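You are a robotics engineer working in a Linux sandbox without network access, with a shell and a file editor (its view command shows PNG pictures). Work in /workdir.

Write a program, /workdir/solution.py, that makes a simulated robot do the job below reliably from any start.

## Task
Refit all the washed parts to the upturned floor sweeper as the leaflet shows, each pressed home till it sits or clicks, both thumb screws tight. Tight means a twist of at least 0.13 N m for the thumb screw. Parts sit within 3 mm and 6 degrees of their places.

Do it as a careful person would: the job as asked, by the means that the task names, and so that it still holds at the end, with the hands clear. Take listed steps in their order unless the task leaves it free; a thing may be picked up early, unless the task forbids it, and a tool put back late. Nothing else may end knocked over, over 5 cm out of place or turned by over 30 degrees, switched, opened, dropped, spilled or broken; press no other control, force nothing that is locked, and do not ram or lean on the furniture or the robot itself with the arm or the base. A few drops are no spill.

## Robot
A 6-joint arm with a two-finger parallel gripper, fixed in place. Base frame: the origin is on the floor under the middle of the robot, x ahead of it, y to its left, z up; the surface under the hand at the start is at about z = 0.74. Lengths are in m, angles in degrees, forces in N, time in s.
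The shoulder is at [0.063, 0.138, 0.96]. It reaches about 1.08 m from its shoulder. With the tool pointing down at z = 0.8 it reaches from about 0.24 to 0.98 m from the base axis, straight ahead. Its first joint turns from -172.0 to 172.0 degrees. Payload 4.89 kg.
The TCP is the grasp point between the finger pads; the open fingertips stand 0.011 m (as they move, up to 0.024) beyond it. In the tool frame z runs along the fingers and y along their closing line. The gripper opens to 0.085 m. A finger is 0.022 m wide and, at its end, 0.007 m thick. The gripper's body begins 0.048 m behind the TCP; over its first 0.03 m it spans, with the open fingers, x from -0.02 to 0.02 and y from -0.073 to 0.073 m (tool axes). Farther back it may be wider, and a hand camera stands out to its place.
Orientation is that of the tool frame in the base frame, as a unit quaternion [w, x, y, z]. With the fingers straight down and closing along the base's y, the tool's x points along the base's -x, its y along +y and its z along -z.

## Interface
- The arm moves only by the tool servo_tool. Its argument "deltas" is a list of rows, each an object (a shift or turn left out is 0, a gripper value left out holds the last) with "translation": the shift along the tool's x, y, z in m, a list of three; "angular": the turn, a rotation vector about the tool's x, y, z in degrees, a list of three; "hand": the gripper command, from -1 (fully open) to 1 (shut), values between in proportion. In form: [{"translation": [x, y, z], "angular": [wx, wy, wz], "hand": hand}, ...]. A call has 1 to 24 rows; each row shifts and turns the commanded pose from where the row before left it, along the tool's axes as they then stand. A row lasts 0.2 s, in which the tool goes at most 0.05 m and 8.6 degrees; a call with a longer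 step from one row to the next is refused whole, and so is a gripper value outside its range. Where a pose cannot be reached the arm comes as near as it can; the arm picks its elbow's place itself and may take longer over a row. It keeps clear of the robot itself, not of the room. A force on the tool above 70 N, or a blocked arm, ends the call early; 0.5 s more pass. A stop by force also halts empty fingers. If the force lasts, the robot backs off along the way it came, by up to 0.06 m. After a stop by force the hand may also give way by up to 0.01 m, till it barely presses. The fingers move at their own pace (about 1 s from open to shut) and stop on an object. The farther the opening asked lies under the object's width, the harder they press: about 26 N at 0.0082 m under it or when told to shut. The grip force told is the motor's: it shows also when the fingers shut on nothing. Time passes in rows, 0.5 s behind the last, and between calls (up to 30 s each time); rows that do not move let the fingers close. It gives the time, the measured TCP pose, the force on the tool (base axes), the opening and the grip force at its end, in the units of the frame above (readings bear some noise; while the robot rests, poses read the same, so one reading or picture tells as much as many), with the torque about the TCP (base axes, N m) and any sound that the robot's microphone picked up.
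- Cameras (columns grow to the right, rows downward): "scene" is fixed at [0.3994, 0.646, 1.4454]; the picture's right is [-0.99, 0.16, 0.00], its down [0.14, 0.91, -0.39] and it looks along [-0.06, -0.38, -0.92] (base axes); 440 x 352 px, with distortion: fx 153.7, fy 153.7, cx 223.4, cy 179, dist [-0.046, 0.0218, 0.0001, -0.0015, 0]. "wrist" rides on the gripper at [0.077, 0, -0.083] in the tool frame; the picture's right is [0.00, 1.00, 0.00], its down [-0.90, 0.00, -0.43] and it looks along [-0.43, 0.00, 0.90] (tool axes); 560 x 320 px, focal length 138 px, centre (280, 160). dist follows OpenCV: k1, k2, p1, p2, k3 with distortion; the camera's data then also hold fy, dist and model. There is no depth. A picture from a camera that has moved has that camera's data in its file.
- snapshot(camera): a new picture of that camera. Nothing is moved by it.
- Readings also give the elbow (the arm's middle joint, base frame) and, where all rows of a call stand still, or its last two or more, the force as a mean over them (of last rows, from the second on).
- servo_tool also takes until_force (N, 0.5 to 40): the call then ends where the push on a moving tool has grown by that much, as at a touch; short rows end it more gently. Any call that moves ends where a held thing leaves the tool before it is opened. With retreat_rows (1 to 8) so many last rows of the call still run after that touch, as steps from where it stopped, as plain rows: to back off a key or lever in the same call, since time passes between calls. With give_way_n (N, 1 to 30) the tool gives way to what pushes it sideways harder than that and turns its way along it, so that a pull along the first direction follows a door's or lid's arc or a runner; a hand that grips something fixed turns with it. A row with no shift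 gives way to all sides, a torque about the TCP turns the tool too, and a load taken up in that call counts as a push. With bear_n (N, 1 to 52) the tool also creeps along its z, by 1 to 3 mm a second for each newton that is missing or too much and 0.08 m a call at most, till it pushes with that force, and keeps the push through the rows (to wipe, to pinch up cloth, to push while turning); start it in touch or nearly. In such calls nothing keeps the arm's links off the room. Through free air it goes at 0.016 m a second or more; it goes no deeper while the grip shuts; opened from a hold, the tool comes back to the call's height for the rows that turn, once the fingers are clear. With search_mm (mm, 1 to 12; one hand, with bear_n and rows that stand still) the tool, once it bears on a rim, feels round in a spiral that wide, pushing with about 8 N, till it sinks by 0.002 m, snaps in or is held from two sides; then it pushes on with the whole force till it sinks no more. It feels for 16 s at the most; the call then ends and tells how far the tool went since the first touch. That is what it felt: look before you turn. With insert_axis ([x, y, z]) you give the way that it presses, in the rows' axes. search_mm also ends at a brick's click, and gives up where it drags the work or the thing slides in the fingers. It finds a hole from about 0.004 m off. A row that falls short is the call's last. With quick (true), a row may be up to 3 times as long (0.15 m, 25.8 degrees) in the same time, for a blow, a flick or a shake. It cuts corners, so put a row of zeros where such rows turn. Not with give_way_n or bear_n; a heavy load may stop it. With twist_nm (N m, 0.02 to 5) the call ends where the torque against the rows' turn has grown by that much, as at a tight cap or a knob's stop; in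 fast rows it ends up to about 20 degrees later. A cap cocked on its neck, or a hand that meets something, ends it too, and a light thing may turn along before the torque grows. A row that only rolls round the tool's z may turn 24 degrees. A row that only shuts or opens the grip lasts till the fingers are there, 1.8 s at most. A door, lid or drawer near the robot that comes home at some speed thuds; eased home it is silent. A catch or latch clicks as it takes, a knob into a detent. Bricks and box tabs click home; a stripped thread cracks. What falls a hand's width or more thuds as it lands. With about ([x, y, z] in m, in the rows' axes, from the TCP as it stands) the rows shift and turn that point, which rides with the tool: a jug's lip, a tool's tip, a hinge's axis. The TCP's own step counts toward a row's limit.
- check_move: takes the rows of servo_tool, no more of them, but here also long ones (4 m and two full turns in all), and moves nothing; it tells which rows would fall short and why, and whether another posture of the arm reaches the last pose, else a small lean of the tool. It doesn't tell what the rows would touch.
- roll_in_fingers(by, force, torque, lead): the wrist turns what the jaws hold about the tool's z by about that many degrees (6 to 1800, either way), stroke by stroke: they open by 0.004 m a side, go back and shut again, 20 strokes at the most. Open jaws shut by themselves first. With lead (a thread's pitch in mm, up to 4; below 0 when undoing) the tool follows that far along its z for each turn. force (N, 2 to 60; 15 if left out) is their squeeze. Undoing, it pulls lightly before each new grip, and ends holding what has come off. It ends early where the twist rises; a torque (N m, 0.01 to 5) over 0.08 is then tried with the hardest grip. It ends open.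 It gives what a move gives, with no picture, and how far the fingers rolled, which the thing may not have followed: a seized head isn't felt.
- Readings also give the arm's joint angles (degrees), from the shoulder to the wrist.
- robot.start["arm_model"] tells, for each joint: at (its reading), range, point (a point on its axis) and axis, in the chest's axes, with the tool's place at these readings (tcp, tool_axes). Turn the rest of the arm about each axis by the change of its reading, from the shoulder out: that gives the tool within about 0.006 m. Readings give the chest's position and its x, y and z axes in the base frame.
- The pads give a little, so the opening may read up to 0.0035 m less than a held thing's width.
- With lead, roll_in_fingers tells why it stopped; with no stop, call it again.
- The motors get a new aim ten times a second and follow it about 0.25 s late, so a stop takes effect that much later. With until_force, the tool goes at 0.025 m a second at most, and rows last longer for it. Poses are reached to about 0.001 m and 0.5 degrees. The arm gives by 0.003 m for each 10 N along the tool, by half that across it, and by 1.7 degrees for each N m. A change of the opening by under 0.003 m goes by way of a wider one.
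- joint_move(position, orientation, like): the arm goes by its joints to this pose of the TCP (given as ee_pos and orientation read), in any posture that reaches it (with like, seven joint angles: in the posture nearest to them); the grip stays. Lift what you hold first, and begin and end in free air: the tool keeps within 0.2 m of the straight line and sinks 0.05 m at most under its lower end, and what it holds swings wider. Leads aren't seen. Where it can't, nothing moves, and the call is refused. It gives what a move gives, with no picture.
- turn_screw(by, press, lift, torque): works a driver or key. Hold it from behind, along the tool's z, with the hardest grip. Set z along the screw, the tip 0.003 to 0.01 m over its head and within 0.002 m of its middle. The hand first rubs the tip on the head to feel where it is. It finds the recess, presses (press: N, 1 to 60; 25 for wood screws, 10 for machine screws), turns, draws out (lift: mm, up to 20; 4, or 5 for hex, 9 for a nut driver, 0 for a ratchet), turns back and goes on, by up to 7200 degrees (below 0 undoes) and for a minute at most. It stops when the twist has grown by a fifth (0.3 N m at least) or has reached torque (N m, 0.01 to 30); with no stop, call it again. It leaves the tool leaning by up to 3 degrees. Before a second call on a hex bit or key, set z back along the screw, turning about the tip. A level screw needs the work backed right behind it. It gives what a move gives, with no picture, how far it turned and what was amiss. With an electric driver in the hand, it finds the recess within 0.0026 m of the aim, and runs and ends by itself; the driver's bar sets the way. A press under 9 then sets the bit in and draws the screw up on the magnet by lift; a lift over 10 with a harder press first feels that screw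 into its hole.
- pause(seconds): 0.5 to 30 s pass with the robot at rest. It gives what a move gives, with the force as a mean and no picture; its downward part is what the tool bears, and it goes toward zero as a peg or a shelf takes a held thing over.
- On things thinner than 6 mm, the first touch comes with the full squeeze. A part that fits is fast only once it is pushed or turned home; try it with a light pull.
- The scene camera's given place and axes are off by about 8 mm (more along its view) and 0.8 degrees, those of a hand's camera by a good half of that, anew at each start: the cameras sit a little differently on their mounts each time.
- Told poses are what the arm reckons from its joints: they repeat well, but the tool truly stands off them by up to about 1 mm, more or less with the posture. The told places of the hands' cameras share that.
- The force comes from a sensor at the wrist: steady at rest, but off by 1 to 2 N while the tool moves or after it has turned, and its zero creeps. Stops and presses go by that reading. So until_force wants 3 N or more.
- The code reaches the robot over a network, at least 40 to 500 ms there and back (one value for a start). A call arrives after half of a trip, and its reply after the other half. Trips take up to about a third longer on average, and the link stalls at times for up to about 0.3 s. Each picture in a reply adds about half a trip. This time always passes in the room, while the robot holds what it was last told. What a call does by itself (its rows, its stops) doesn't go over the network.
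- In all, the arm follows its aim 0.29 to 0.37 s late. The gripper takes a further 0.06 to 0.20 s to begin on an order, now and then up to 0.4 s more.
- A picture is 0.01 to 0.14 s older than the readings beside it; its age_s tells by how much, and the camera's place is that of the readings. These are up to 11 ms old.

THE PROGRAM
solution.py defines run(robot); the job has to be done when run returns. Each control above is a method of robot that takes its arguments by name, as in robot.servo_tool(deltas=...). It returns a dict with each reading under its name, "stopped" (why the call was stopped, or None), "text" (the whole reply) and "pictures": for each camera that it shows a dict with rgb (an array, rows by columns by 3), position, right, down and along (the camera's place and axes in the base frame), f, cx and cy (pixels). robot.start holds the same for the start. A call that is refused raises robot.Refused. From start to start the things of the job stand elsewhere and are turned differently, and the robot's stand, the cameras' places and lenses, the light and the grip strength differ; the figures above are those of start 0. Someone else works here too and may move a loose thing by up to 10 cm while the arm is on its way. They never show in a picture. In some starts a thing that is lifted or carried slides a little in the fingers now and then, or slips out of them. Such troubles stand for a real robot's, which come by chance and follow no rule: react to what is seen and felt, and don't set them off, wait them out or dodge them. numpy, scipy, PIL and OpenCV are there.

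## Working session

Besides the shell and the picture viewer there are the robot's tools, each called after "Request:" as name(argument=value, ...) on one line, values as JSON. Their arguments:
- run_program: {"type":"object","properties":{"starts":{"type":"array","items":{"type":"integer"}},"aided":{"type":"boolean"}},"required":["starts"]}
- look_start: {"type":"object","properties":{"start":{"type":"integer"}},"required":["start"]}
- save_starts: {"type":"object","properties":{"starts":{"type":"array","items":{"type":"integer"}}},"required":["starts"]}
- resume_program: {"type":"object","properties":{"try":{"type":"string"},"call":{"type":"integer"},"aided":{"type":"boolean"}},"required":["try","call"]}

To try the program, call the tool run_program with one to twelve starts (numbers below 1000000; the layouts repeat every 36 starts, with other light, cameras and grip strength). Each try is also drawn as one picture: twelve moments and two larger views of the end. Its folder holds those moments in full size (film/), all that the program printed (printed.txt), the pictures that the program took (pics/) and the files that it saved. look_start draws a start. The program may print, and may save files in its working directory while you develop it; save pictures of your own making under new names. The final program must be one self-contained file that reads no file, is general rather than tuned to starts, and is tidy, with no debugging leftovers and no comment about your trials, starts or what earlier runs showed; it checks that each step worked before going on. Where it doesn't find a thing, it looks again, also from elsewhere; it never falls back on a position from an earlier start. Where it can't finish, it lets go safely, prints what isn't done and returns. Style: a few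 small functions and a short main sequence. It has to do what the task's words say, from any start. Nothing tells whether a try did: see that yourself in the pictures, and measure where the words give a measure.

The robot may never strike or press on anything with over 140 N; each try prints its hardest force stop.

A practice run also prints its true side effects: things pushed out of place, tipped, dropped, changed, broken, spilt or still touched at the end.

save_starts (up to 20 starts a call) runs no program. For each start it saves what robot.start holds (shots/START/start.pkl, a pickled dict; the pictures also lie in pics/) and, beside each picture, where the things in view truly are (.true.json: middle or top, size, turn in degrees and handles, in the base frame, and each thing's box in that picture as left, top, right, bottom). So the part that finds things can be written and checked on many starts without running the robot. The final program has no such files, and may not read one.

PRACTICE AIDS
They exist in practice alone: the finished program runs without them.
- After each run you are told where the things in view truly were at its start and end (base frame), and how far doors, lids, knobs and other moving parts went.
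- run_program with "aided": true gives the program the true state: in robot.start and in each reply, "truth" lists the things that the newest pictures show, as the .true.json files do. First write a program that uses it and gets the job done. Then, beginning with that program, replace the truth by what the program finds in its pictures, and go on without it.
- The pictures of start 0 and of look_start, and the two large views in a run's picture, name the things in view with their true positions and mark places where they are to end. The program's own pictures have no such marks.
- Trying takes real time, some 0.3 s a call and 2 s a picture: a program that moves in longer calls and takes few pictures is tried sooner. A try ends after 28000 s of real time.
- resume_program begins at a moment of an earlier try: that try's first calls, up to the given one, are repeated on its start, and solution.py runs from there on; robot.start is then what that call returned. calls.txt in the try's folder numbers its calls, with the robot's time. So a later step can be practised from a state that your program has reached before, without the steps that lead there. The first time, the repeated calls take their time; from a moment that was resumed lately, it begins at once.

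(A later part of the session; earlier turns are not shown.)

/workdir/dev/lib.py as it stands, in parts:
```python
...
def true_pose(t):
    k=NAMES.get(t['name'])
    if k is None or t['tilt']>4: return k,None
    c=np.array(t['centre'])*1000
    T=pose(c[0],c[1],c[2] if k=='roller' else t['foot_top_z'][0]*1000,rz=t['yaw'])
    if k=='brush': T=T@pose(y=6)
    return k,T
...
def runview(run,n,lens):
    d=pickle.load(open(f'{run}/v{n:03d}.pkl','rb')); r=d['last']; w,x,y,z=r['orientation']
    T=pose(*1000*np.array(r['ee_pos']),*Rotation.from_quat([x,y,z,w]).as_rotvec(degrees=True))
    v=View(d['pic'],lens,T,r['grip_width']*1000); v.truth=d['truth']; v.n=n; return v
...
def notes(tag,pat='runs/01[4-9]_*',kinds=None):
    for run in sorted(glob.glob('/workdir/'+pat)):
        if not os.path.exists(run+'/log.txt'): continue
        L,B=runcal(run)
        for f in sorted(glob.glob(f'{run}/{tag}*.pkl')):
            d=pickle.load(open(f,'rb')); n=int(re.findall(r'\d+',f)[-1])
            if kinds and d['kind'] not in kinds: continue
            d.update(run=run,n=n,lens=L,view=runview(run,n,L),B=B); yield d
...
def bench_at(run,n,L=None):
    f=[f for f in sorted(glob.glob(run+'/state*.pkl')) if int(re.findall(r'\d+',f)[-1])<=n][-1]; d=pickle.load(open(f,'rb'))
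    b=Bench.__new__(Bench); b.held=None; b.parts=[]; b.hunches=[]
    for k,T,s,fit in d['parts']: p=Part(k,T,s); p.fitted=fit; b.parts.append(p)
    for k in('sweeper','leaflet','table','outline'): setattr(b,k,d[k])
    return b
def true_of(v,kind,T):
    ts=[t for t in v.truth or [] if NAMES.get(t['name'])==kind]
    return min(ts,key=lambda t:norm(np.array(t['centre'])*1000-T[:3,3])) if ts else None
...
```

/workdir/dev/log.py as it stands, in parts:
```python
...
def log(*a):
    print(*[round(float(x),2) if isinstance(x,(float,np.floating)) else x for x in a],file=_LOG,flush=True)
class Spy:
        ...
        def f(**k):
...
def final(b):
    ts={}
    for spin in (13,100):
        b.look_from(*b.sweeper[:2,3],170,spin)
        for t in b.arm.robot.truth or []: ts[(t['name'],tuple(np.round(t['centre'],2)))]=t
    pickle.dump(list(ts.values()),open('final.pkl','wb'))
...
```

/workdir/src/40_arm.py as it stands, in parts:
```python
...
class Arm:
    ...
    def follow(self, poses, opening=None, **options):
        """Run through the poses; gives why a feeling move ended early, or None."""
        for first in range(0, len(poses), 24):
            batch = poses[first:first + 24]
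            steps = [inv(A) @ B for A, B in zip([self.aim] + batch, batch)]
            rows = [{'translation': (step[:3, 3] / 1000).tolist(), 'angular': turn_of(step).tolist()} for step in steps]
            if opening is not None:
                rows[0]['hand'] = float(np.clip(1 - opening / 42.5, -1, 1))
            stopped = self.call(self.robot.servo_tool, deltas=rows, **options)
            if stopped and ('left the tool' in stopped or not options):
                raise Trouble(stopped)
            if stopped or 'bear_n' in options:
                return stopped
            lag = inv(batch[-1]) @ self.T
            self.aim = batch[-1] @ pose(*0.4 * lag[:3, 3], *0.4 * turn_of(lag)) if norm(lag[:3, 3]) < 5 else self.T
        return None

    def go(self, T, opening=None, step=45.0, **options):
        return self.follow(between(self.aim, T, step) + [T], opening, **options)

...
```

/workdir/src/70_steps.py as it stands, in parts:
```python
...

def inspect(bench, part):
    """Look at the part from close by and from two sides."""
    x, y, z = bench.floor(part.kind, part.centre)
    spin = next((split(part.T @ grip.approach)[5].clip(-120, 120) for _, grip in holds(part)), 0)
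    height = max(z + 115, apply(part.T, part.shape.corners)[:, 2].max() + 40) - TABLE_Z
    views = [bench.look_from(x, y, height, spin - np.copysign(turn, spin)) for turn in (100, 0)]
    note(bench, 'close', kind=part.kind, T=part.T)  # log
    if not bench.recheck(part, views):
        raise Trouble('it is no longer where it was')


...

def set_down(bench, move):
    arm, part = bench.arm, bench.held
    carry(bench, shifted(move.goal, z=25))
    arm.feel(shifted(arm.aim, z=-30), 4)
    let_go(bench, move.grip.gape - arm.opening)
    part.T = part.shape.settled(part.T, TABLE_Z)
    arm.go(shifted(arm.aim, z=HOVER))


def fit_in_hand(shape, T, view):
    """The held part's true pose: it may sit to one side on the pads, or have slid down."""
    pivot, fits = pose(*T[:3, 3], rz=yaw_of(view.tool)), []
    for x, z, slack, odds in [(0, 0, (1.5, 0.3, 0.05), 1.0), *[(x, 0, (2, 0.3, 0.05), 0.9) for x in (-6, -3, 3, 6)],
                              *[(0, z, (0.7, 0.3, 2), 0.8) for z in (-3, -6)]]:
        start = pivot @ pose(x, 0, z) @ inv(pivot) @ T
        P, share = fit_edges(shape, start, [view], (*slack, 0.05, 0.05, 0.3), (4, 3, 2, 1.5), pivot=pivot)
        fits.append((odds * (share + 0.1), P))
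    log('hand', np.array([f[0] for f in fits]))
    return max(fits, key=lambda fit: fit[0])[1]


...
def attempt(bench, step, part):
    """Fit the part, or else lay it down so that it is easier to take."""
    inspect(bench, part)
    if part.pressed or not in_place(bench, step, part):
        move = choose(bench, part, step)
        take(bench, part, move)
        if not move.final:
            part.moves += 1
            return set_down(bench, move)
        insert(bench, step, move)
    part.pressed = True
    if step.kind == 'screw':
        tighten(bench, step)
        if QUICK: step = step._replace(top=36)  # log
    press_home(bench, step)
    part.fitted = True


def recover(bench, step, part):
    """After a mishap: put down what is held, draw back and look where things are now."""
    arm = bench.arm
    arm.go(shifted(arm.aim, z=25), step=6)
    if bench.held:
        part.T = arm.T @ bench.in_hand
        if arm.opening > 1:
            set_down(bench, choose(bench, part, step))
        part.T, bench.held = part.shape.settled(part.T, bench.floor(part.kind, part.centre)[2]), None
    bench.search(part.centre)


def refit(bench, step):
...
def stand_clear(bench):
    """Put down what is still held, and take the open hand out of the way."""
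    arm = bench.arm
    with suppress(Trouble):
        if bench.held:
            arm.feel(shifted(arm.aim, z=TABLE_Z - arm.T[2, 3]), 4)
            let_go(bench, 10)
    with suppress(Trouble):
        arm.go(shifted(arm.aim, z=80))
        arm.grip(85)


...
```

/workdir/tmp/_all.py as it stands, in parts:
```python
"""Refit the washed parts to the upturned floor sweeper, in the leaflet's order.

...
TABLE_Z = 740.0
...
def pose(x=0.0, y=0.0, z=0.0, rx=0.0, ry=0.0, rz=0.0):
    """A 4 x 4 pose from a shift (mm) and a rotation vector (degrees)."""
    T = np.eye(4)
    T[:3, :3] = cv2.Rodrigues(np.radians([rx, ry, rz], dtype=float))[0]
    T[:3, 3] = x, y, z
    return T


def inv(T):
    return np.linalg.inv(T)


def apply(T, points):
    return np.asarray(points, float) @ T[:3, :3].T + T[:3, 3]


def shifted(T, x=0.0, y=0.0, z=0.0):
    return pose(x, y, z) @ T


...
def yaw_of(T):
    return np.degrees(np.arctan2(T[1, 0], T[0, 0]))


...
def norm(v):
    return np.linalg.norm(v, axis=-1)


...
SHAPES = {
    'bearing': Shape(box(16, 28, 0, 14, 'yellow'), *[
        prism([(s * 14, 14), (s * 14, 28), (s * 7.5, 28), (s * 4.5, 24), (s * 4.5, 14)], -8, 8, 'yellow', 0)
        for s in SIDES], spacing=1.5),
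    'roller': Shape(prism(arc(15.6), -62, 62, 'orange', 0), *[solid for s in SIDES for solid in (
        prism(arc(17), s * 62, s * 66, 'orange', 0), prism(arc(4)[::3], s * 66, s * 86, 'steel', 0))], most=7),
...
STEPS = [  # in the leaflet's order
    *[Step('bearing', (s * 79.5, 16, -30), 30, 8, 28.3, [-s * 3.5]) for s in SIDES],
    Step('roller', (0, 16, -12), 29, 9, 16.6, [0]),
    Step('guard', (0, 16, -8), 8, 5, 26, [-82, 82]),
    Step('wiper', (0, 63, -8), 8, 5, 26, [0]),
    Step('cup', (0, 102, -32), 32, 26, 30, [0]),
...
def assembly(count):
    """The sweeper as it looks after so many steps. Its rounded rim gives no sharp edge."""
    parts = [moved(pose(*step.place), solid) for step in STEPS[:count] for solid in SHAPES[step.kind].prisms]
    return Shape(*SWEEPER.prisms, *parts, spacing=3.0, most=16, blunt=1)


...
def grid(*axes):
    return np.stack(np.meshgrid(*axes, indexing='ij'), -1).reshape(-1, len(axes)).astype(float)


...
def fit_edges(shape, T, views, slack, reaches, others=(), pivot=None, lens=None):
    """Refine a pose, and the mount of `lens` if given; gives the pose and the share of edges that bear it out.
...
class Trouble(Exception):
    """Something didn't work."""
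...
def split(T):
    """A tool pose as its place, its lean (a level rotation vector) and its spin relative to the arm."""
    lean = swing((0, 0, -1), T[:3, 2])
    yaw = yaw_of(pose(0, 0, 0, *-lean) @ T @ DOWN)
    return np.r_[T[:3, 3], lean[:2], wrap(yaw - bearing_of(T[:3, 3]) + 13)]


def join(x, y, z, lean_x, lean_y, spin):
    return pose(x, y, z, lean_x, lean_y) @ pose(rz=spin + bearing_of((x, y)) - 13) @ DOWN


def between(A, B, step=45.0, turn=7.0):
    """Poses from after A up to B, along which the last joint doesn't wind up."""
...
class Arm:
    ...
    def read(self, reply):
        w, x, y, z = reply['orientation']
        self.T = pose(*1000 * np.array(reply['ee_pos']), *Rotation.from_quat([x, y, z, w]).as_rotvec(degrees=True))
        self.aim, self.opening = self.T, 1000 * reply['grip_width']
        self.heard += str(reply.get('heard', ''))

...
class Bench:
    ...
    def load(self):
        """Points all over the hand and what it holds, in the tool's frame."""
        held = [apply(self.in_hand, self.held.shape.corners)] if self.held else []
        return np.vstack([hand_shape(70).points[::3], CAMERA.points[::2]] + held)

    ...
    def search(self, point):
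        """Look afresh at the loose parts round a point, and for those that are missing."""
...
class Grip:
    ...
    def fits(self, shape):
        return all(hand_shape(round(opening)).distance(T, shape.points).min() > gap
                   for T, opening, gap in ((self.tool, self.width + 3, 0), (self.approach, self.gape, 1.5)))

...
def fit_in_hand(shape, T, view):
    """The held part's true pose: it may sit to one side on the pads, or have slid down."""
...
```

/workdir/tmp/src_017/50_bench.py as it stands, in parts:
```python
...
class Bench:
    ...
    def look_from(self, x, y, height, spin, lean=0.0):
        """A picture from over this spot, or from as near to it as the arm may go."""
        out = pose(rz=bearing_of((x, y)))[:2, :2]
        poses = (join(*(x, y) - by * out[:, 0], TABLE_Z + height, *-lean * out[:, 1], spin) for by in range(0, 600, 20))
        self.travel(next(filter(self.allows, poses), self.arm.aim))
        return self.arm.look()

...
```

View /workdir/tmp/a.png

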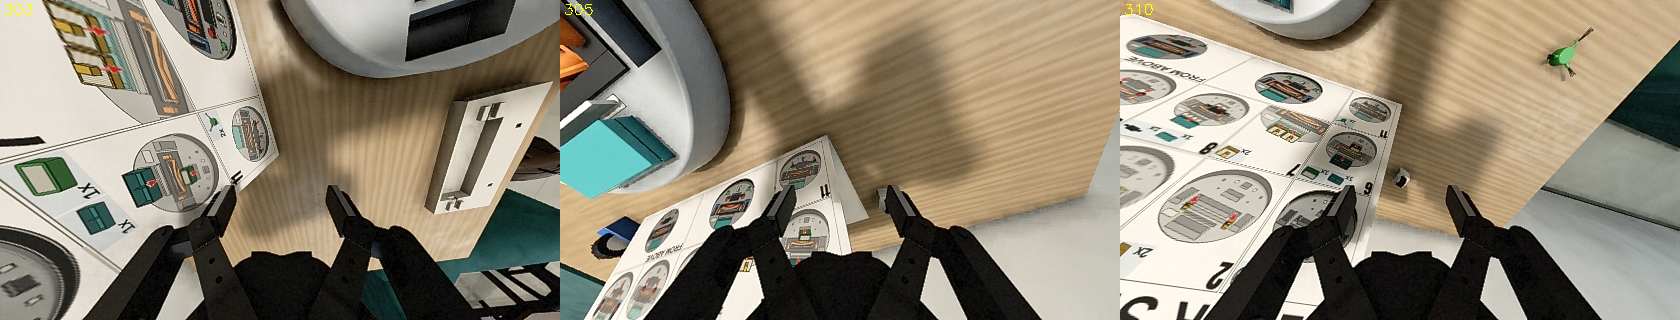

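```bash
cd /workdir && cat dev/t_slide.py; cat > dev/t_hand.py <<'P'
from dev.lib import *
from collections import defaultdict
R=defaultdict(list)
for d in notes('aim',sys.argv[1],sys.argv[2:] or None):
    v=d['view']; k=d['kind']; T=d['T']; t=true_of(v,k,T); sh=SHAPES[k]
    sw=[t for t in v.truth if t['name'].startswith('floor sw')]
    if t is None or not sw or norm(np.array(t['centre'])*1000-T[:3,3])>45: continue
    c=np.array(t['centre'])*1000; cs=sh.corners; mid=(cs.min(0)+cs.max(0))/2
    if k=='brush': c=c+apply(pose(rz=t['yaw']),(0,6,0)); mid=mid*(0,0,1)
    common=np.array(sw[0]['centre'])*1000-d['sweeper'][:3,3]; common[2]=0
    P=fit_in_hand(sh,T,v); A=pose(rz=yaw_of(v.tool))[:3,:3]
    e0=(c-common-apply(T,mid))@A; e1=(c-common-apply(P,mid))@A
    R[k].append((d['run'].split('/')[-1].replace('_start',':'),d['n'],e0,e1))
for k,r in R.items():
    e0=np.array([x[2] for x in r]); e1=np.array([x[3] for x in r])
    print(f'{k:8s}',len(r),'prior x %.1f±%.1f max %.1f | fit %.1f±%.1f max %.1f | y %.1f±%.1f'%(e0[:,0].mean(),e0[:,0].std(),abs(e0[:,0]).max(),e1[:,0].mean(),e1[:,0].std(),abs(e1[:,0]).max(),e1[:,1].mean(),e1[:,1].std()),*[f'{a}#{n}({p[0]:.1f},{p[2]:.0f}>{q[0]:.1f})' for a,n,p,q in r if max(abs(p[0]),abs(q[0]))>2])
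P
./py dev/t_hand.py 'runs/01[5679]_*'
```

```text
from dev.lib import *
n=0
def firsts(pat):
  for d in notes('aim',pat):
    if 'pads' not in d: continue
    L=open(d['run']+'/log.txt').read(); pre=L[:L.index(f"#{d['n']} snap")]
    if pre.rfind('\nslid')>pre.rfind('\ngrip'): continue
    k=d['kind']; t=true_of(d['view'],k,d['T'])
    if not t: continue
    c=SHAPES[k].corners; mid=(c.min(0)+c.max(0))/2
    e=apply(inv(d['pads']),np.array(t['centre'])*1000)-apply(inv(d['pads'])@d['T'],mid)
    if k=='brush': e=err(Part(k,d['T']),[t])[0]*(0,0,-1)
    d.update(e=e,tilt=t['tilt'],slid=re.search(r'slid (\[.*?\])',L[len(pre):])[1],pick=re.findall(r'recheck.*TRUE (.*)',pre)[-1:] ); yield d
if __name__=='__main__':
  for d in firsts(sys.argv[1]):
    n+=1
    if norm(d['e'])>1.9 or 2<d['tilt']<40: print(d['run'][-11:],d['n'],d['kind'],d['e'].round(1),'tilt',d['tilt'],d['slid'],*d['pick'])
  print(n)
bearing  63 prior x 0.1±0.9 max 2.2 | fit 0.3±0.9 max 2.6 | y -0.1±0.8 015:8#67(2.2,0>2.4) 019:25#61(2.1,0>0.3) 019:25#80(-1.2,-4>-2.3) 019:29#47(2.0,-0>2.6)
roller   36 prior x 0.2±1.3 max 3.8 | fit -0.1±0.6 max 1.9 | y 0.1±0.7 015:11#85(-3.8,5>0.5) 016:5#85(2.4,-1>-0.0) 017:24#99(2.1,1>0.5)
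guard    30 prior x -0.2±0.8 max 2.8 | fit -0.1±0.6 max 1.3 | y 0.2±0.8 019:29#119(-2.8,1>-1.3)
wiper    31 prior x 0.3±0.9 max 2.1 | fit 0.0±0.6 max 2.1 | y 0.2±0.7 015:5#126(-1.6,3>-2.1) 017:28#139(-2.1,1>-0.9) 019:29#157(2.1,0>0.3)
battery  26 prior x 0.1±0.8 max 1.8 | fit 0.0±0.8 max 1.7 | y -0.1±0.5
filter   56 prior x -0.3±1.2 max 3.7 | fit -0.2±0.9 max 2.7 | y -0.1±0.6 015:5#183(-2.8,-4>1.1) 015:5#197(-2.7,-3>1.3) 015:5#246(-2.5,-6>-2.1) 015:5#260(2.2,-6>2.6) 015:8#196(-3.0,0>0.7) 017:24#213(-3.7,-0>-0.4) 017:28#195(-1.2,-2>-2.7) 019:29#230(-2.0,-0>-0.5)
cover    25 prior x -0.1±0.9 max 1.9 | fit -0.0±0.5 max 1.4 | y -0.2±1.3
screw    57 prior x -0.4±1.5 max 4.8 | fit -0.6±2.0 max 7.5 | y 0.1±1.3 015:11#296(1.4,1>7.5) 015:11#393(-1.5,5>4.6) 015:11#395(0.5,6>3.1) 015:11#397(3.4,7>3.2) 015:16#339(-3.7,-0>-3.0) 015:3#364(-0.4,-2>-2.8) 015:8#272(0.1,2>-2.9) 017:1#293(2.8,-1>2.9) 017:23#300(-4.8,-0>-4.3) 017:28#299(-3.9,0>-3.9) 017:5#293(-4.0,-1>-3.8) 019:11#322(-2.2,-3>-2.3) 019:14#271(2.7,0>-2.7) 019:8#297(-0.7,0>-2.8)
wheel    47 prior x 0.2±1.5 max 6.4 | fit 0.5±1.4 max 5.7 | y -0.1±1.2 015:16#398(2.1,1>2.2) 015:18#407(4.0,3>2.7) 015:3#415(2.0,1>2.6) 015:3#451(-2.0,1>-1.7) 017:23#362(-6.4,0>-5.7) 019:11#418(1.2,-0>2.1) 019:29#398(-0.9,0>2.2) 019:4#355(2.5,-0>2.3)
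brush    49 prior x -0.2±1.2 max 4.0 | fit -0.5±1.8 max 6.1 | y 0.2±1.2 015:11#491(0.8,-0>3.8) 015:12#421(-2.1,0>-1.6) 015:18#458(2.1,-1>0.9) 017:19#375(-4.0,0>1.9) 017:24#465(-2.0,-0>-1.9) 019:11#453(-1.6,-0>-2.2) 019:14#391(-0.1,-1>-3.3) 019:14#412(0.1,-1>6.1) 019:14#419(-0.2,-1>-3.5) 019:25#409(-0.8,-0>-3.0) 019:29#470(-0.4,0>-2.3) 019:35#371(-2.6,-0>-3.0) 019:4#395(0.9,0>3.9)
cup      7 prior x -0.2±1.1 max 2.6 | fit 0.1±0.5 max 0.7 | y -0.5±0.5 015:12#168(-2.6,0>-0.3)
lid      7 prior x 0.6±1.2 max 2.0 | fit -0.5±1.3 max 3.0 | y -0.5±0.5 019:14#230(-0.9,-1>-3.0)
caster   8 prior x 0.3±1.5 max 3.5 | fit 0.3±0.5 max 1.0 | y 0.1±0.4 015:8#323(3.5,3>-0.3) 019:25#331(-2.1,0>-0.4)
```

```bash
cd /workdir && cat > dev/t_hand2.py <<'P'
from dev.lib import *
out=[]
for d in notes('aim',sys.argv[1]):
    v=d['view']; k=d['kind']; T=d['T']; t=true_of(v,k,T); sh=SHAPES[k]
    sw=[t for t in v.truth if t['name'].startswith('floor sw')]
    if t is None or not sw or norm(np.array(t['centre'])*1000-T[:3,3])>45: continue
    L=open(d['run']+'/log.txt').read(); m=re.search(r'track \S+ \[(.*?)\]',L[L.index(f"#{d['n']} snap"):]); S=d['sweeper']@pose(*map(float,m[1].split()))
    c=np.array(t['centre'])*1000; cs=sh.corners; mid=(cs.min(0)+cs.max(0))/2
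    if k=='brush': c=c+apply(pose(rz=t['yaw']),(0,6,0)); mid=mid*(0,0,1)
    common=np.array(sw[0]['centre'])*1000-S[:3,3]; common[2]=0
    A=pose(rz=yaw_of(v.tool))[:3,:3]; pivot=pose(*T[:3,3],rz=yaw_of(v.tool)); fits=[]
    for x,z,slack in [(0,0,(1.5,.3,.05)),*[(x,0,(2,.3,.05)) for x in (-6,-3,3,6)],*[(0,z,(.7,.3,2)) for z in(-3,-6)],(0,0,(.5,.3,.05)),(0,0,(.7,.3,1)),(0,0,(1,.3,2)),(0,0,(.01,.01,.01))]:
        P,share=fit_edges(sh,pivot@pose(x,0,z)@inv(pivot)@T,[v],(*slack,.05,.05,.3),(4,3,2,1.5),pivot=pivot)
        fits.append((share,*((P-T)[:3,3]@A)))
    out.append((k,d['run'][-11:],d['n'],(c-common-apply(T,mid))@A,np.array(fits)))
pickle.dump(out,open('tmp/hand.pkl','wb'))
P
./py dev/t_hand2.py 'runs/01[5679]_*'; cat > tmp/h.py <<'P'
import pickle,numpy as np
D=pickle.load(open('tmp/hand.pkl','rb'))
def ev(name,f):
    s=''
    for k in dict.fromkeys(d[0] for d in D):
        e=np.array([d[3][0]-d[4][f(d[4]),1] for d in D if d[0]==k]); s+=f' {k[:4]} {np.sqrt((e**2).mean()):.1f}/{abs(e).max():.1f}'
    print(f'{name:9s}',s)
ev('prior',lambda F:10)
for i in(0,7,8,9): ev(f'only{i}',lambda F:i)
ev('now',lambda F:((F[:7,0]+.1)*[1,.9,.9,.9,.9,.8,.8]).argmax())
for a,b in((.05,.03),(.08,.05),(.1,.03),(.05,.05)): ev(f'{a},{b}',lambda F:((F[:7,0]+.1)*(1-a*abs(F[:7,1])-b*abs(F[:7,3]))).argmax())
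for a,b in((.03,.02),(.05,.02),(.05,.03),(.08,.03)): ev(f'-{a},{b}',lambda F:(F[:8,0]-a*abs(F[:8,1])-b*abs(F[:8,3])).argmax())
P
python3 tmp/h.py
```

```text
prior      bear 0.9/2.1 roll 1.3/3.7 guar 0.7/2.6 wipe 1.0/2.6 batt 0.7/1.9 filt 1.1/3.6 cove 0.9/2.2 scre 1.2/4.1 whee 1.0/3.7 brus 1.1/2.6 cup 1.1/2.6 lid 1.2/1.8 cast 1.7/4.0
only0      bear 0.8/3.0 roll 0.7/3.5 guar 0.5/1.1 wipe 0.7/2.1 batt 0.7/2.1 filt 0.8/2.9 cove 0.5/1.0 scre 1.2/3.9 whee 1.0/2.4 brus 1.2/2.6 cup 0.4/0.6 lid 0.5/0.8 cast 0.8/1.7
only7      bear 0.9/2.1 roll 1.2/3.7 guar 0.6/2.2 wipe 1.0/2.6 batt 0.5/1.5 filt 1.0/2.8 cove 0.9/2.1 scre 1.2/4.1 whee 1.0/3.4 brus 1.1/2.5 cup 0.8/1.8 lid 1.1/1.8 cast 1.6/4.0
only8      bear 0.8/2.5 roll 1.0/3.7 guar 0.5/1.4 wipe 0.9/2.5 batt 0.6/1.8 filt 0.8/2.4 cove 0.7/1.8 scre 1.2/4.1 whee 0.9/2.9 brus 1.0/2.5 cup 0.5/0.7 lid 1.1/1.7 cast 1.5/3.9
only9      bear 0.8/2.4 roll 0.9/3.6 guar 0.5/1.2 wipe 0.8/2.2 batt 0.6/1.9 filt 0.8/2.4 cove 0.5/1.3 scre 1.2/4.0 whee 0.9/2.8 brus 1.0/2.5 cup 0.5/0.8 lid 0.8/1.3 cast 1.0/2.0
now        bear 0.9/3.0 roll 0.5/1.1 guar 0.5/1.1 wipe 0.7/2.1 batt 0.6/1.4 filt 0.8/2.9 cove 0.5/1.0 scre 1.9/6.7 whee 1.1/2.4 brus 1.9/6.1 cup 0.4/0.7 lid 1.2/2.7 cast 0.5/1.1
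0.05,0.03  bear 0.8/2.3 roll 0.5/1.1 guar 0.5/1.4 wipe 0.7/2.0 batt 0.7/1.4 filt 0.8/2.3 cove 0.5/1.0 scre 1.3/3.9 whee 1.1/2.5 brus 1.4/4.1 cup 0.4/0.7 lid 0.8/1.6 cast 0.6/1.1
0.08,0.05  bear 0.8/2.3 roll 0.5/1.1 guar 0.5/1.4 wipe 0.7/2.0 batt 0.6/1.4 filt 0.7/2.3 cove 0.5/1.0 scre 1.3/3.9 whee 1.0/2.5 brus 1.3/2.6 cup 0.5/0.7 lid 0.5/0.8 cast 0.6/1.1
0.1,0.03   bear 0.9/2.3 roll 0.5/1.1 guar 0.5/1.4 wipe 0.9/2.5 batt 0.7/1.4 filt 0.8/2.3 cove 0.5/1.0 scre 1.2/3.9 whee 1.0/2.5 brus 1.1/2.4 cup 0.5/0.7 lid 0.6/1.1 cast 0.6/1.2
0.05,0.05  bear 0.8/3.0 roll 0.5/1.1 guar 0.5/1.4 wipe 0.7/2.0 batt 0.6/1.4 filt 0.8/3.0 cove 0.5/1.0 scre 1.6/6.7 whee 1.1/2.5 brus 1.5/4.1 cup 0.4/0.7 lid 0.7/1.6 cast 0.5/1.1
-0.03,0.02  bear 0.8/2.3 roll 0.5/1.1 guar 0.5/1.4 wipe 0.8/2.6 batt 0.7/1.4 filt 0.8/2.3 cove 0.5/1.0 scre 1.3/3.9 whee 1.0/2.5 brus 1.3/2.6 cup 0.4/0.7 lid 0.8/1.6 cast 0.6/1.1
-0.05,0.02  bear 0.8/2.3 roll 0.5/1.1 guar 0.5/1.4 wipe 0.9/2.6 batt 0.7/1.4 filt 0.8/2.3 cove 0.5/1.0 scre 1.2/3.9 whee 1.0/2.5 brus 1.1/2.5 cup 0.4/0.7 lid 0.6/1.1 cast 0.6/1.1
-0.05,0.03  bear 0.8/2.3 roll 0.5/1.1 guar 0.5/1.4 wipe 0.9/2.6 batt 0.7/1.4 filt 0.8/2.3 cove 0.5/1.0 scre 1.2/3.9 whee 1.0/2.5 brus 1.2/2.6 cup 0.4/0.7 lid 0.5/0.8 cast 0.6/1.1
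-0.08,0.03  bear 0.8/2.3 roll 0.8/3.7 guar 0.5/1.4 wipe 1.0/2.6 batt 0.6/1.4 filt 0.8/2.3 cove 0.5/1.0 scre 1.2/3.9 whee 1.0/2.5 brus 1.1/2.5 cup 0.5/0.7 lid 0.5/0.8 cast 1.5/4.0
```

```bash
cd /workdir && cat > tmp/e.py <<'P'
from dev.sub import *
between('70_steps.py',"    for x, z, slack, odds in [(0, 0, (1.5","    log('hand'","""    for x, z, slack in [(x, 0, (1.7, 0.3, 0.05)) for x in range(-6, 7, 3)] + [(0, z, (0.7, 0.3, 2)) for z in (-3, -6)]:
        start = pivot @ pose(x, 0, z) @ inv(pivot) @ T
        P, share = fit_edges(shape, start, [view], (*slack, 0.05, 0.05, 0.3), (4, 3, 2, 1.5), pivot=pivot)
        fits.append(((share + 0.1) * (1 - norm((P - T)[:3, 3] * (0.09, 0.09, 0.045))), P))
""")
sub('50_bench.py',"""        poses = (join(*(x, y) - by * out[:, 0], TABLE_Z + height, *-lean * out[:, 1], spin) for by in range(0, 600, 20))
""","""        dodges = sorted(grid(range(0, -600, -20), range(-75, 76, 25), range(-40, 41, 20)), key=norm)
        poses = (join(*(x, y) + out @ by[:2], TABLE_Z + height, *-lean * out[:, 1], spin + by[2]) for by in dodges)
""")
sub('70_steps.py','''    """Look at the part from close by and from two sides."""''','''    """Look at the part from close by and from two sides, or else from higher up; gives whether it's still there."""''')
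sub('70_steps.py',"""        raise Trouble('it is no longer where it was')
""","""        bench.search(part.centre)
    return part in bench.parts
""")
sub('70_steps.py',"""    inspect(bench, part)
    if part.pressed""","""    if not inspect(bench, part):
        return
    if part.pressed""")
sub('70_steps.py',"""            return set_down(bench, move)
""","""            set_down(bench, move)
            return
""")
P
./py tmp/e.py; sed -n '/^def fit_in_hand/,/^def aim/p' src/70_steps.py; for r in runs/019_*; do ./lg $r | awk -v r=$r '/^=====/{k=$2} k=="brush"&&/^grip/{g=$0; sub(/.*\] \[/,"",g)} k=="brush"&&/^slid/{s=$2" "$3} k=="brush"&&/^end/{printf "\n%s [%s slid %s] end %s %s %s",substr(r,15),g,s,$4,$5,$6} k=="brush"&&/^off/{printf " > %s %s %s",$2,$3,$4}'; done
```

```text
def fit_in_hand(shape, T, view):
    """The held part's true pose: it may sit to one side on the pads, or have slid down."""
    pivot, fits = pose(*T[:3, 3], rz=yaw_of(view.tool)), []
    for x, z, slack in [(x, 0, (1.7, 0.3, 0.05)) for x in range(-6, 7, 3)] + [(0, z, (0.7, 0.3, 2)) for z in (-3, -6)]:
        start = pivot @ pose(x, 0, z) @ inv(pivot) @ T
        P, share = fit_edges(shape, start, [view], (*slack, 0.05, 0.05, 0.3), (4, 3, 2, 1.5), pivot=pivot)
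        fits.append(((share + 0.1) * (1 - norm((P - T)[:3, 3] * (0.09, 0.09, 0.045))), P))
    log('hand', np.array([f[0] for f in fits]))
    return max(fits, key=lambda fit: fit[0])[1]


def aim(bench, step, move):

11 [-84. -106. 0. 0. 0. 120.] slid [-0.53 0.26] end [0.84 -0.22 -1.53
11 [84. -106. 0. -0. -0. -120.] slid [0.94 0.55] end [0.34 -0.03 -10.03 > [1.83 1.59 -0.23
14 [-84. -106. 0. 0. -0. 120.] slid [-2.75 1.57] end [0.14 0.42 -11.34 > [3.89 0.73 -1.44
14 [84. -106. 0. -0. -0. 120.] slid [-3.92 2.25] end [-0.26 0.12 -11.62 > [-1.53 0.1 -11.22
14 [84. -106. 0. -0. -0. 120.] slid [-2.94 1.63] end [-0.37 -0.49 -11.51 > [3.78 1.6 -1.61
17 [-84. -106. -0. 0. 0. 120.] slid [-0.92 -0.57] end [-0.28 0.29 -1.24
17 [84. -106. 0. -0. 0. -120.] slid [-0.03 -0.17] end [-0.41 0.38 -1.92
2 [-84. -106. 0. 0. 0. 120.] slid [-0.52 0.36] end [0.55 0.01 -10.41 > [1.95 -1.98 -0.41
2 [84. -106. 0. -0. 0. 0.] slid [-0.02 -0.81] end [0.64 0.71 -1.5
21 [-84. -106. 0. 0. -0. -120.] slid [0.02 0.06] end [0.19 0.2 -1.38
21 [84. -106. -0. 0. 0. 120.] slid [0.13 -0.17] end [0.19 0.79 -2.33
25 [-84. -106. 0. 0. 0. 120.] slid [-0.3 0.19] end [-0.21 -0.55 -9.41 > [1.68 -1.64 0.29
25 [84. -106. 0. 0. -0. -0.] slid [-1.91 -1.11] end [-2.03 -0.22 -9.5 > [2.03 -0.43 0.14
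29 [-84. -106. 0. -0. 0. -120.] slid [-0.24 -0.15] end [-1.25 0.26 -9.1 > [1.05 -1.42 1.
29 [84. -106. 0. -0. 0. 0.] slid [-0.03 -1.9] end [-0.28 0.28 -10.41 > [2.54 0.2 -0.11
3 [-84. -106. -0. 0. 0. 120.] slid [-0. -0.02] end [0.68 -0.18 -2.09
3 [84. -106. 0. 0. -0. -0.] slid [-0.81 -0.31] end [0.09 -0.3 -2.64
35 [-84. -106. 0. 0. -0. 120.] slid [-0.33 0.21] end [-0.29 0.43 -10.27 > [2.13 -1.39 -0.07
35 [84. -106. 0. -0. 0. 120.] slid [-0.93 0.56] end [0.12 0.37 -9.98 > [1.95 0.83 0.02
4 [-84. -106. 0. -0. 0. 120.] slid [-1.87 1.07] end [-0.55 -0.56 -10.12 > [3.55 -0.13 -0.22
4 [84. -106. 0. -0. 0. 120.] slid [-0.48 0.26] end [0.26 -0.45 -10.32 > [1.47 2.69 -0.52
8 [-84. -106. 0. 0. -0. 120.] slid [-0.37 0.14] end [0.5 -0.8 -2.
8 [84. -106. 0. -0. 0. 120.] slid [-0.45 0.29] end [-1.64 -0.06 -8.25 > [0.61 0.46 -2.35
```

```bash
cd /workdir && cat > tmp/b.py <<'P'
from dev.lib import *
from collections import defaultdict
R=defaultdict(list)
for f in sorted(glob.glob('runs/01[5679]_*/final.pkl')):
    ts=pickle.load(open(f,'rb')); run=os.path.dirname(f); b=bench_at(run,9999)
    sw=[t for t in ts if t['name'].startswith('floor sw')][0]
    g=[t for t in ts if t['name']=='roller guard' and abs(t['centre'][2]-.807)<.002]; 
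    if not g: continue
    S=pose(*np.array(g[0]['centre'])*1000,rz=sw['yaw'])@pose(y=-16)
    for t in ts:
        k,T=true_pose(t)
        if T is None: continue
        p=apply(inv(S),T[:3,3])
        if norm(p[:2])<140: R[k,p[0]>5].append(p[:2])
for k in sorted(R): print(k,len(R[k]),np.mean(R[k],0),np.std(R[k],0))
print(sw,[t for t in ts if t['name']=='corner brush'][0])
P
./py tmp/b.py; cat > tmp/c.py <<'P'
from dev.lib import *
for d in notes('aim','runs/01[79]_*',['brush']):
    L=open(d['run']+'/log.txt').read(); L=L[L.index(f"#{d['n']} snap")+10:]; L=L[:L.index('snap t')]
    m=re.search(r'\noff \[(.*?)\]',L); sl=re.search(r'slid \[(.*?)\]',L); 
    A=(inv(d['sweeper'])@d['view'].tool)[:3,:3]; s=(inv(d['sweeper'])@d['T'])[:3,:3]@np.array(sl[1].split(),float)[:3]
    if m: print(d['run'][-11:],apply(inv(d['sweeper']),d['T'][:3,3]).round(),'toolx',A[:2,0],'off',(A@np.array(m[1].split(),float)[:3])[:2],'without fit',(A@np.array(m[1].split(),float)[:3]-s)[:2])
P
./py tmp/c.py
```

```text
('battery', np.False_) 26 [  0.08 -61.79] [0.85 0.4 ]
('bearing', np.False_) 26 [-79.38  16.31] [0.53 0.7 ]
('bearing', np.True_) 21 [79.76 16.1 ] [0.5  0.69]
('brush', np.False_) 23 [ -83.89 -106.16] [0.69 0.89]
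('brush', np.True_) 23 [  83.96 -106.28] [0.93 0.99]
('caster', np.False_) 6 [  -0.36 -120.84] [0.37 0.34]
('cover', np.False_) 25 [ -0.09 -61.84] [0.88 0.74]
('cup', np.False_) 7 [  0.32 102.18] [0.52 0.25]
('filter', np.False_) 26 [-26.42 102.45] [0.89 0.6 ]
('filter', np.True_) 25 [ 26.95 102.27] [0.68 0.55]
('guard', np.False_) 29 [-0. 16.] [0. 0.]
('roller', np.False_) 11 [ 0.32 16.33] [0.78 0.61]
('screw', np.False_) 25 [-64.07 -61.86] [0.67 0.51]
('screw', np.True_) 24 [ 63.84 -62.01] [0.64 0.58]
('wheel', np.False_) 23 [-118.02   16.05] [0.42 0.71]
('wheel', np.True_) 23 [117.98  15.92] [0.52 0.67]
('wiper', np.False_) 28 [ 0.12 63.02] [0.47 0.36]
{'name': 'floor sweeper body', 'centre': [0.437, 0.411, 0.776], 'size': [0.3, 0.3, 0.072], 'yaw': -44.0, 'tilt': 0, 'foot_top_z': [0.74, 0.812]} {'name': 'corner brush', 'centre': [0.162, 0.748, 0.751], 'size': [0.06, 0.052, 0.021], 'yaw': 67.0, 'tilt': 0, 'foot_top_z': [0.74, 0.761]}
/017_start1 [  83. -105.   24.] toolx [-0. -1.] off [-1.68  0.83] without fit [-1.71  1.78]
017_start19 [  84. -106.   25.] toolx [-0. -1.] off [ 1.99 -1.55] without fit [ 1.98 -1.58]
017_start24 [ -85. -106.   26.] toolx [-0.   -0.98] off [ 2.24 -1.89] without fit [ 2.24 -1.64]
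017_start24 [  84. -107.   25.] toolx [-0. -1.] off [-2.1   1.42] without fit [-2.07  1.35]
017_start28 [ -85. -107.   26.] toolx [-0.   -0.98] off [-0.08  2.26] without fit [-0.05  2.77]
/017_start5 [ -84. -106.   24.] toolx [ 0. -1.] off [0.07 2.64] without fit [0.06 4.27]
/017_start5 [  83. -105.   24.] toolx [-0. -1.] off [-1.12  1.93] without fit [-1.13  3.59]
/017_start7 [  84. -105.   25.] toolx [-0.86 -0.5 ] off [0.02 1.58] without fit [0.83 1.88]
019_start11 [  83. -106.   26.] toolx [-0. -1.] off [-1.6  -1.82] without fit [-1.6  -0.74]
019_start14 [ -84. -106.   26.] toolx [-0. -1.] off [-0.75 -3.89] without fit [-0.76 -0.72]
019_start14 [  84. -106.   25.] toolx [-0. -1.] off [-0.05  1.53] without fit [-0.06  6.05]
019_start14 [  85. -106.   24.] toolx [ 0.01 -1.  ] off [-1.56 -3.79] without fit [-1.65 -0.43]
/019_start2 [ -84. -106.   25.] toolx [-0. -1.] off [ 1.98 -1.96] without fit [ 2.03 -1.33]
019_start25 [ -83. -106.   25.] toolx [-0. -1.] off [ 1.64 -1.68] without fit [ 1.65 -1.33]
019_start25 [  84. -106.   25.] toolx [-0.85 -0.49] off [-1.49 -1.36] without fit [ 0.42 -0.25]
019_start29 [ -84. -106.   25.] toolx [ 0. -1.] off [ 1.42 -1.04] without fit [ 1.43 -1.32]
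019_start29 [  84. -107.   24.] toolx [ 0. -1.] off [-0.19 -2.54] without fit [-0.17 -0.64]
019_start35 [ -84. -106.   25.] toolx [-0. -1.] off [ 1.38 -2.14] without fit [ 1.4  -1.74]
019_start35 [  84. -106.   24.] toolx [-0. -1.] off [-0.83 -1.95] without fit [-0.81 -0.86]
/019_start4 [ -84. -106.   25.] toolx [ 0. -1.] off [ 0.15 -3.55] without fit [ 0.13 -1.39]
/019_start4 [  84. -106.   25.] toolx [-0. -1.] off [-2.69 -1.46] without fit [-2.71 -0.92]
/019_start8 [  84. -106.   23.] toolx [ 0.   -0.98] off [-0.45 -1.02] without fit [-0.43 -0.48]
```

```bash
cd /workdir && cat > dev/t_track.py <<'P'
from dev.lib import *
from collections import defaultdict
R=defaultdict(list)
def truesw(v):
    sw=[t for t in v.truth if t['name'].startswith('floor sw')][0]; return np.array(sw['centre'])*1000,sw['yaw']
for d in notes('aim',sys.argv[1],sys.argv[2:] or None):
    v=d['view']; b=bench_at(d['run'],d['n']); n=sum(p.fitted for p in b.parts); b.sweeper=d['sweeper']
    c0,y0=truesw(runview(d['run'],12,d['lens'])); c,y=truesw(v)
    if norm(c-c0)>1.5: continue
    S=shifted(d['B'],*(c-c0)[:2])
    T,share=fit_edges(assembly(n),S,[v],(5,5,.05,.01,.01,2),(3,2,1.5),[(SHAPES[d['kind']],d['T'])])
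    R[n].append([*(apply(inv(S)@T,STEPS[n].place)-STEPS[n].place)[:2],yaw_of(inv(S)@T),share])
for n in sorted(R): print(n,STEPS[n].kind,len(R[n]),np.mean(R[n],0),np.std(R[n],0))
P
./py dev/t_track.py 'runs/01[79]_*'
```

```text
0 bearing 20 [ 0.05 -0.34 -0.13  0.86] [0.24 0.46 0.13 0.06]
1 bearing 20 [-0.16 -0.14 -0.03  0.9 ] [0.21 0.25 0.05 0.08]
2 roller 18 [-0.13 -0.26 -0.05  0.93] [0.3  0.36 0.07 0.08]
3 guard 18 [-0.   -0.13 -0.03  0.91] [0.22 0.37 0.04 0.07]
4 wiper 19 [-0.08 -0.3  -0.06  0.79] [0.28 0.4  0.07 0.1 ]
5 cup 17 [-0.18 -0.24 -0.01  0.71] [0.38 0.34 0.08 0.11]
6 battery 17 [-0.13 -0.03  0.04  0.66] [0.26 0.23 0.12 0.11]
7 filter 17 [-0.07 -0.01 -0.03  0.57] [0.27 0.22 0.06 0.08]
8 filter 17 [-0.1  -0.1  -0.04  0.55] [0.29 0.29 0.08 0.06]
9 lid 19 [-0.3  -0.11  0.    0.64] [0.46 0.48 0.16 0.08]
10 cover 15 [-0.13 -0.31 -0.07  0.6 ] [0.57 0.42 0.12 0.08]
11 screw 15 [-0.11 -0.05  0.03  0.52] [0.55 0.45 0.19 0.07]
12 screw 10 [ 0.16 -0.13 -0.14  0.59] [0.61 0.54 0.17 0.07]
13 caster 8 [-0.78 -0.01 -0.06  0.77] [1.01 0.34 0.25 0.04]
14 wheel 7 [-0.81  0.27 -0.28  0.52] [0.67 0.76 0.39 0.1 ]
15 wheel 7 [ 0.44 -0.56 -0.16  0.48] [0.61 0.8  0.33 0.06]
16 brush 7 [-0.91  0.12 -0.15  0.55] [0.69 0.75 0.57 0.1 ]
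17 brush 7 [ 0.08 -0.02  0.09  0.45] [0.97 0.99 0.46 0.09]
```

```bash
cd /workdir && cat > tmp/e.py <<'P'
from dev.sub import *
sub('70_steps.py',"""    arm.go(shifted(arm.aim, z=25), step=6)
""","""    with suppress(Trouble):
        arm.go(shifted(arm.aim, z=25), step=6)
""")
sub('40_arm.py',"""            if stopped and ('left the tool' in stopped or not options):
                raise Trouble(stopped)
""","""            if stopped and 'left the tool' in stopped:
                raise Trouble('it slipped out of the fingers')
            if stopped and not options:
                raise Trouble(stopped)
""")
P
./py tmp/e.py; bash build.sh dev/log.py; rm -rf tmp/src_020; cp -r src tmp/src_020; df -h /workdir | tail -1
```

```text
/dev/vda        252G  4.7G   77G   6% /
```

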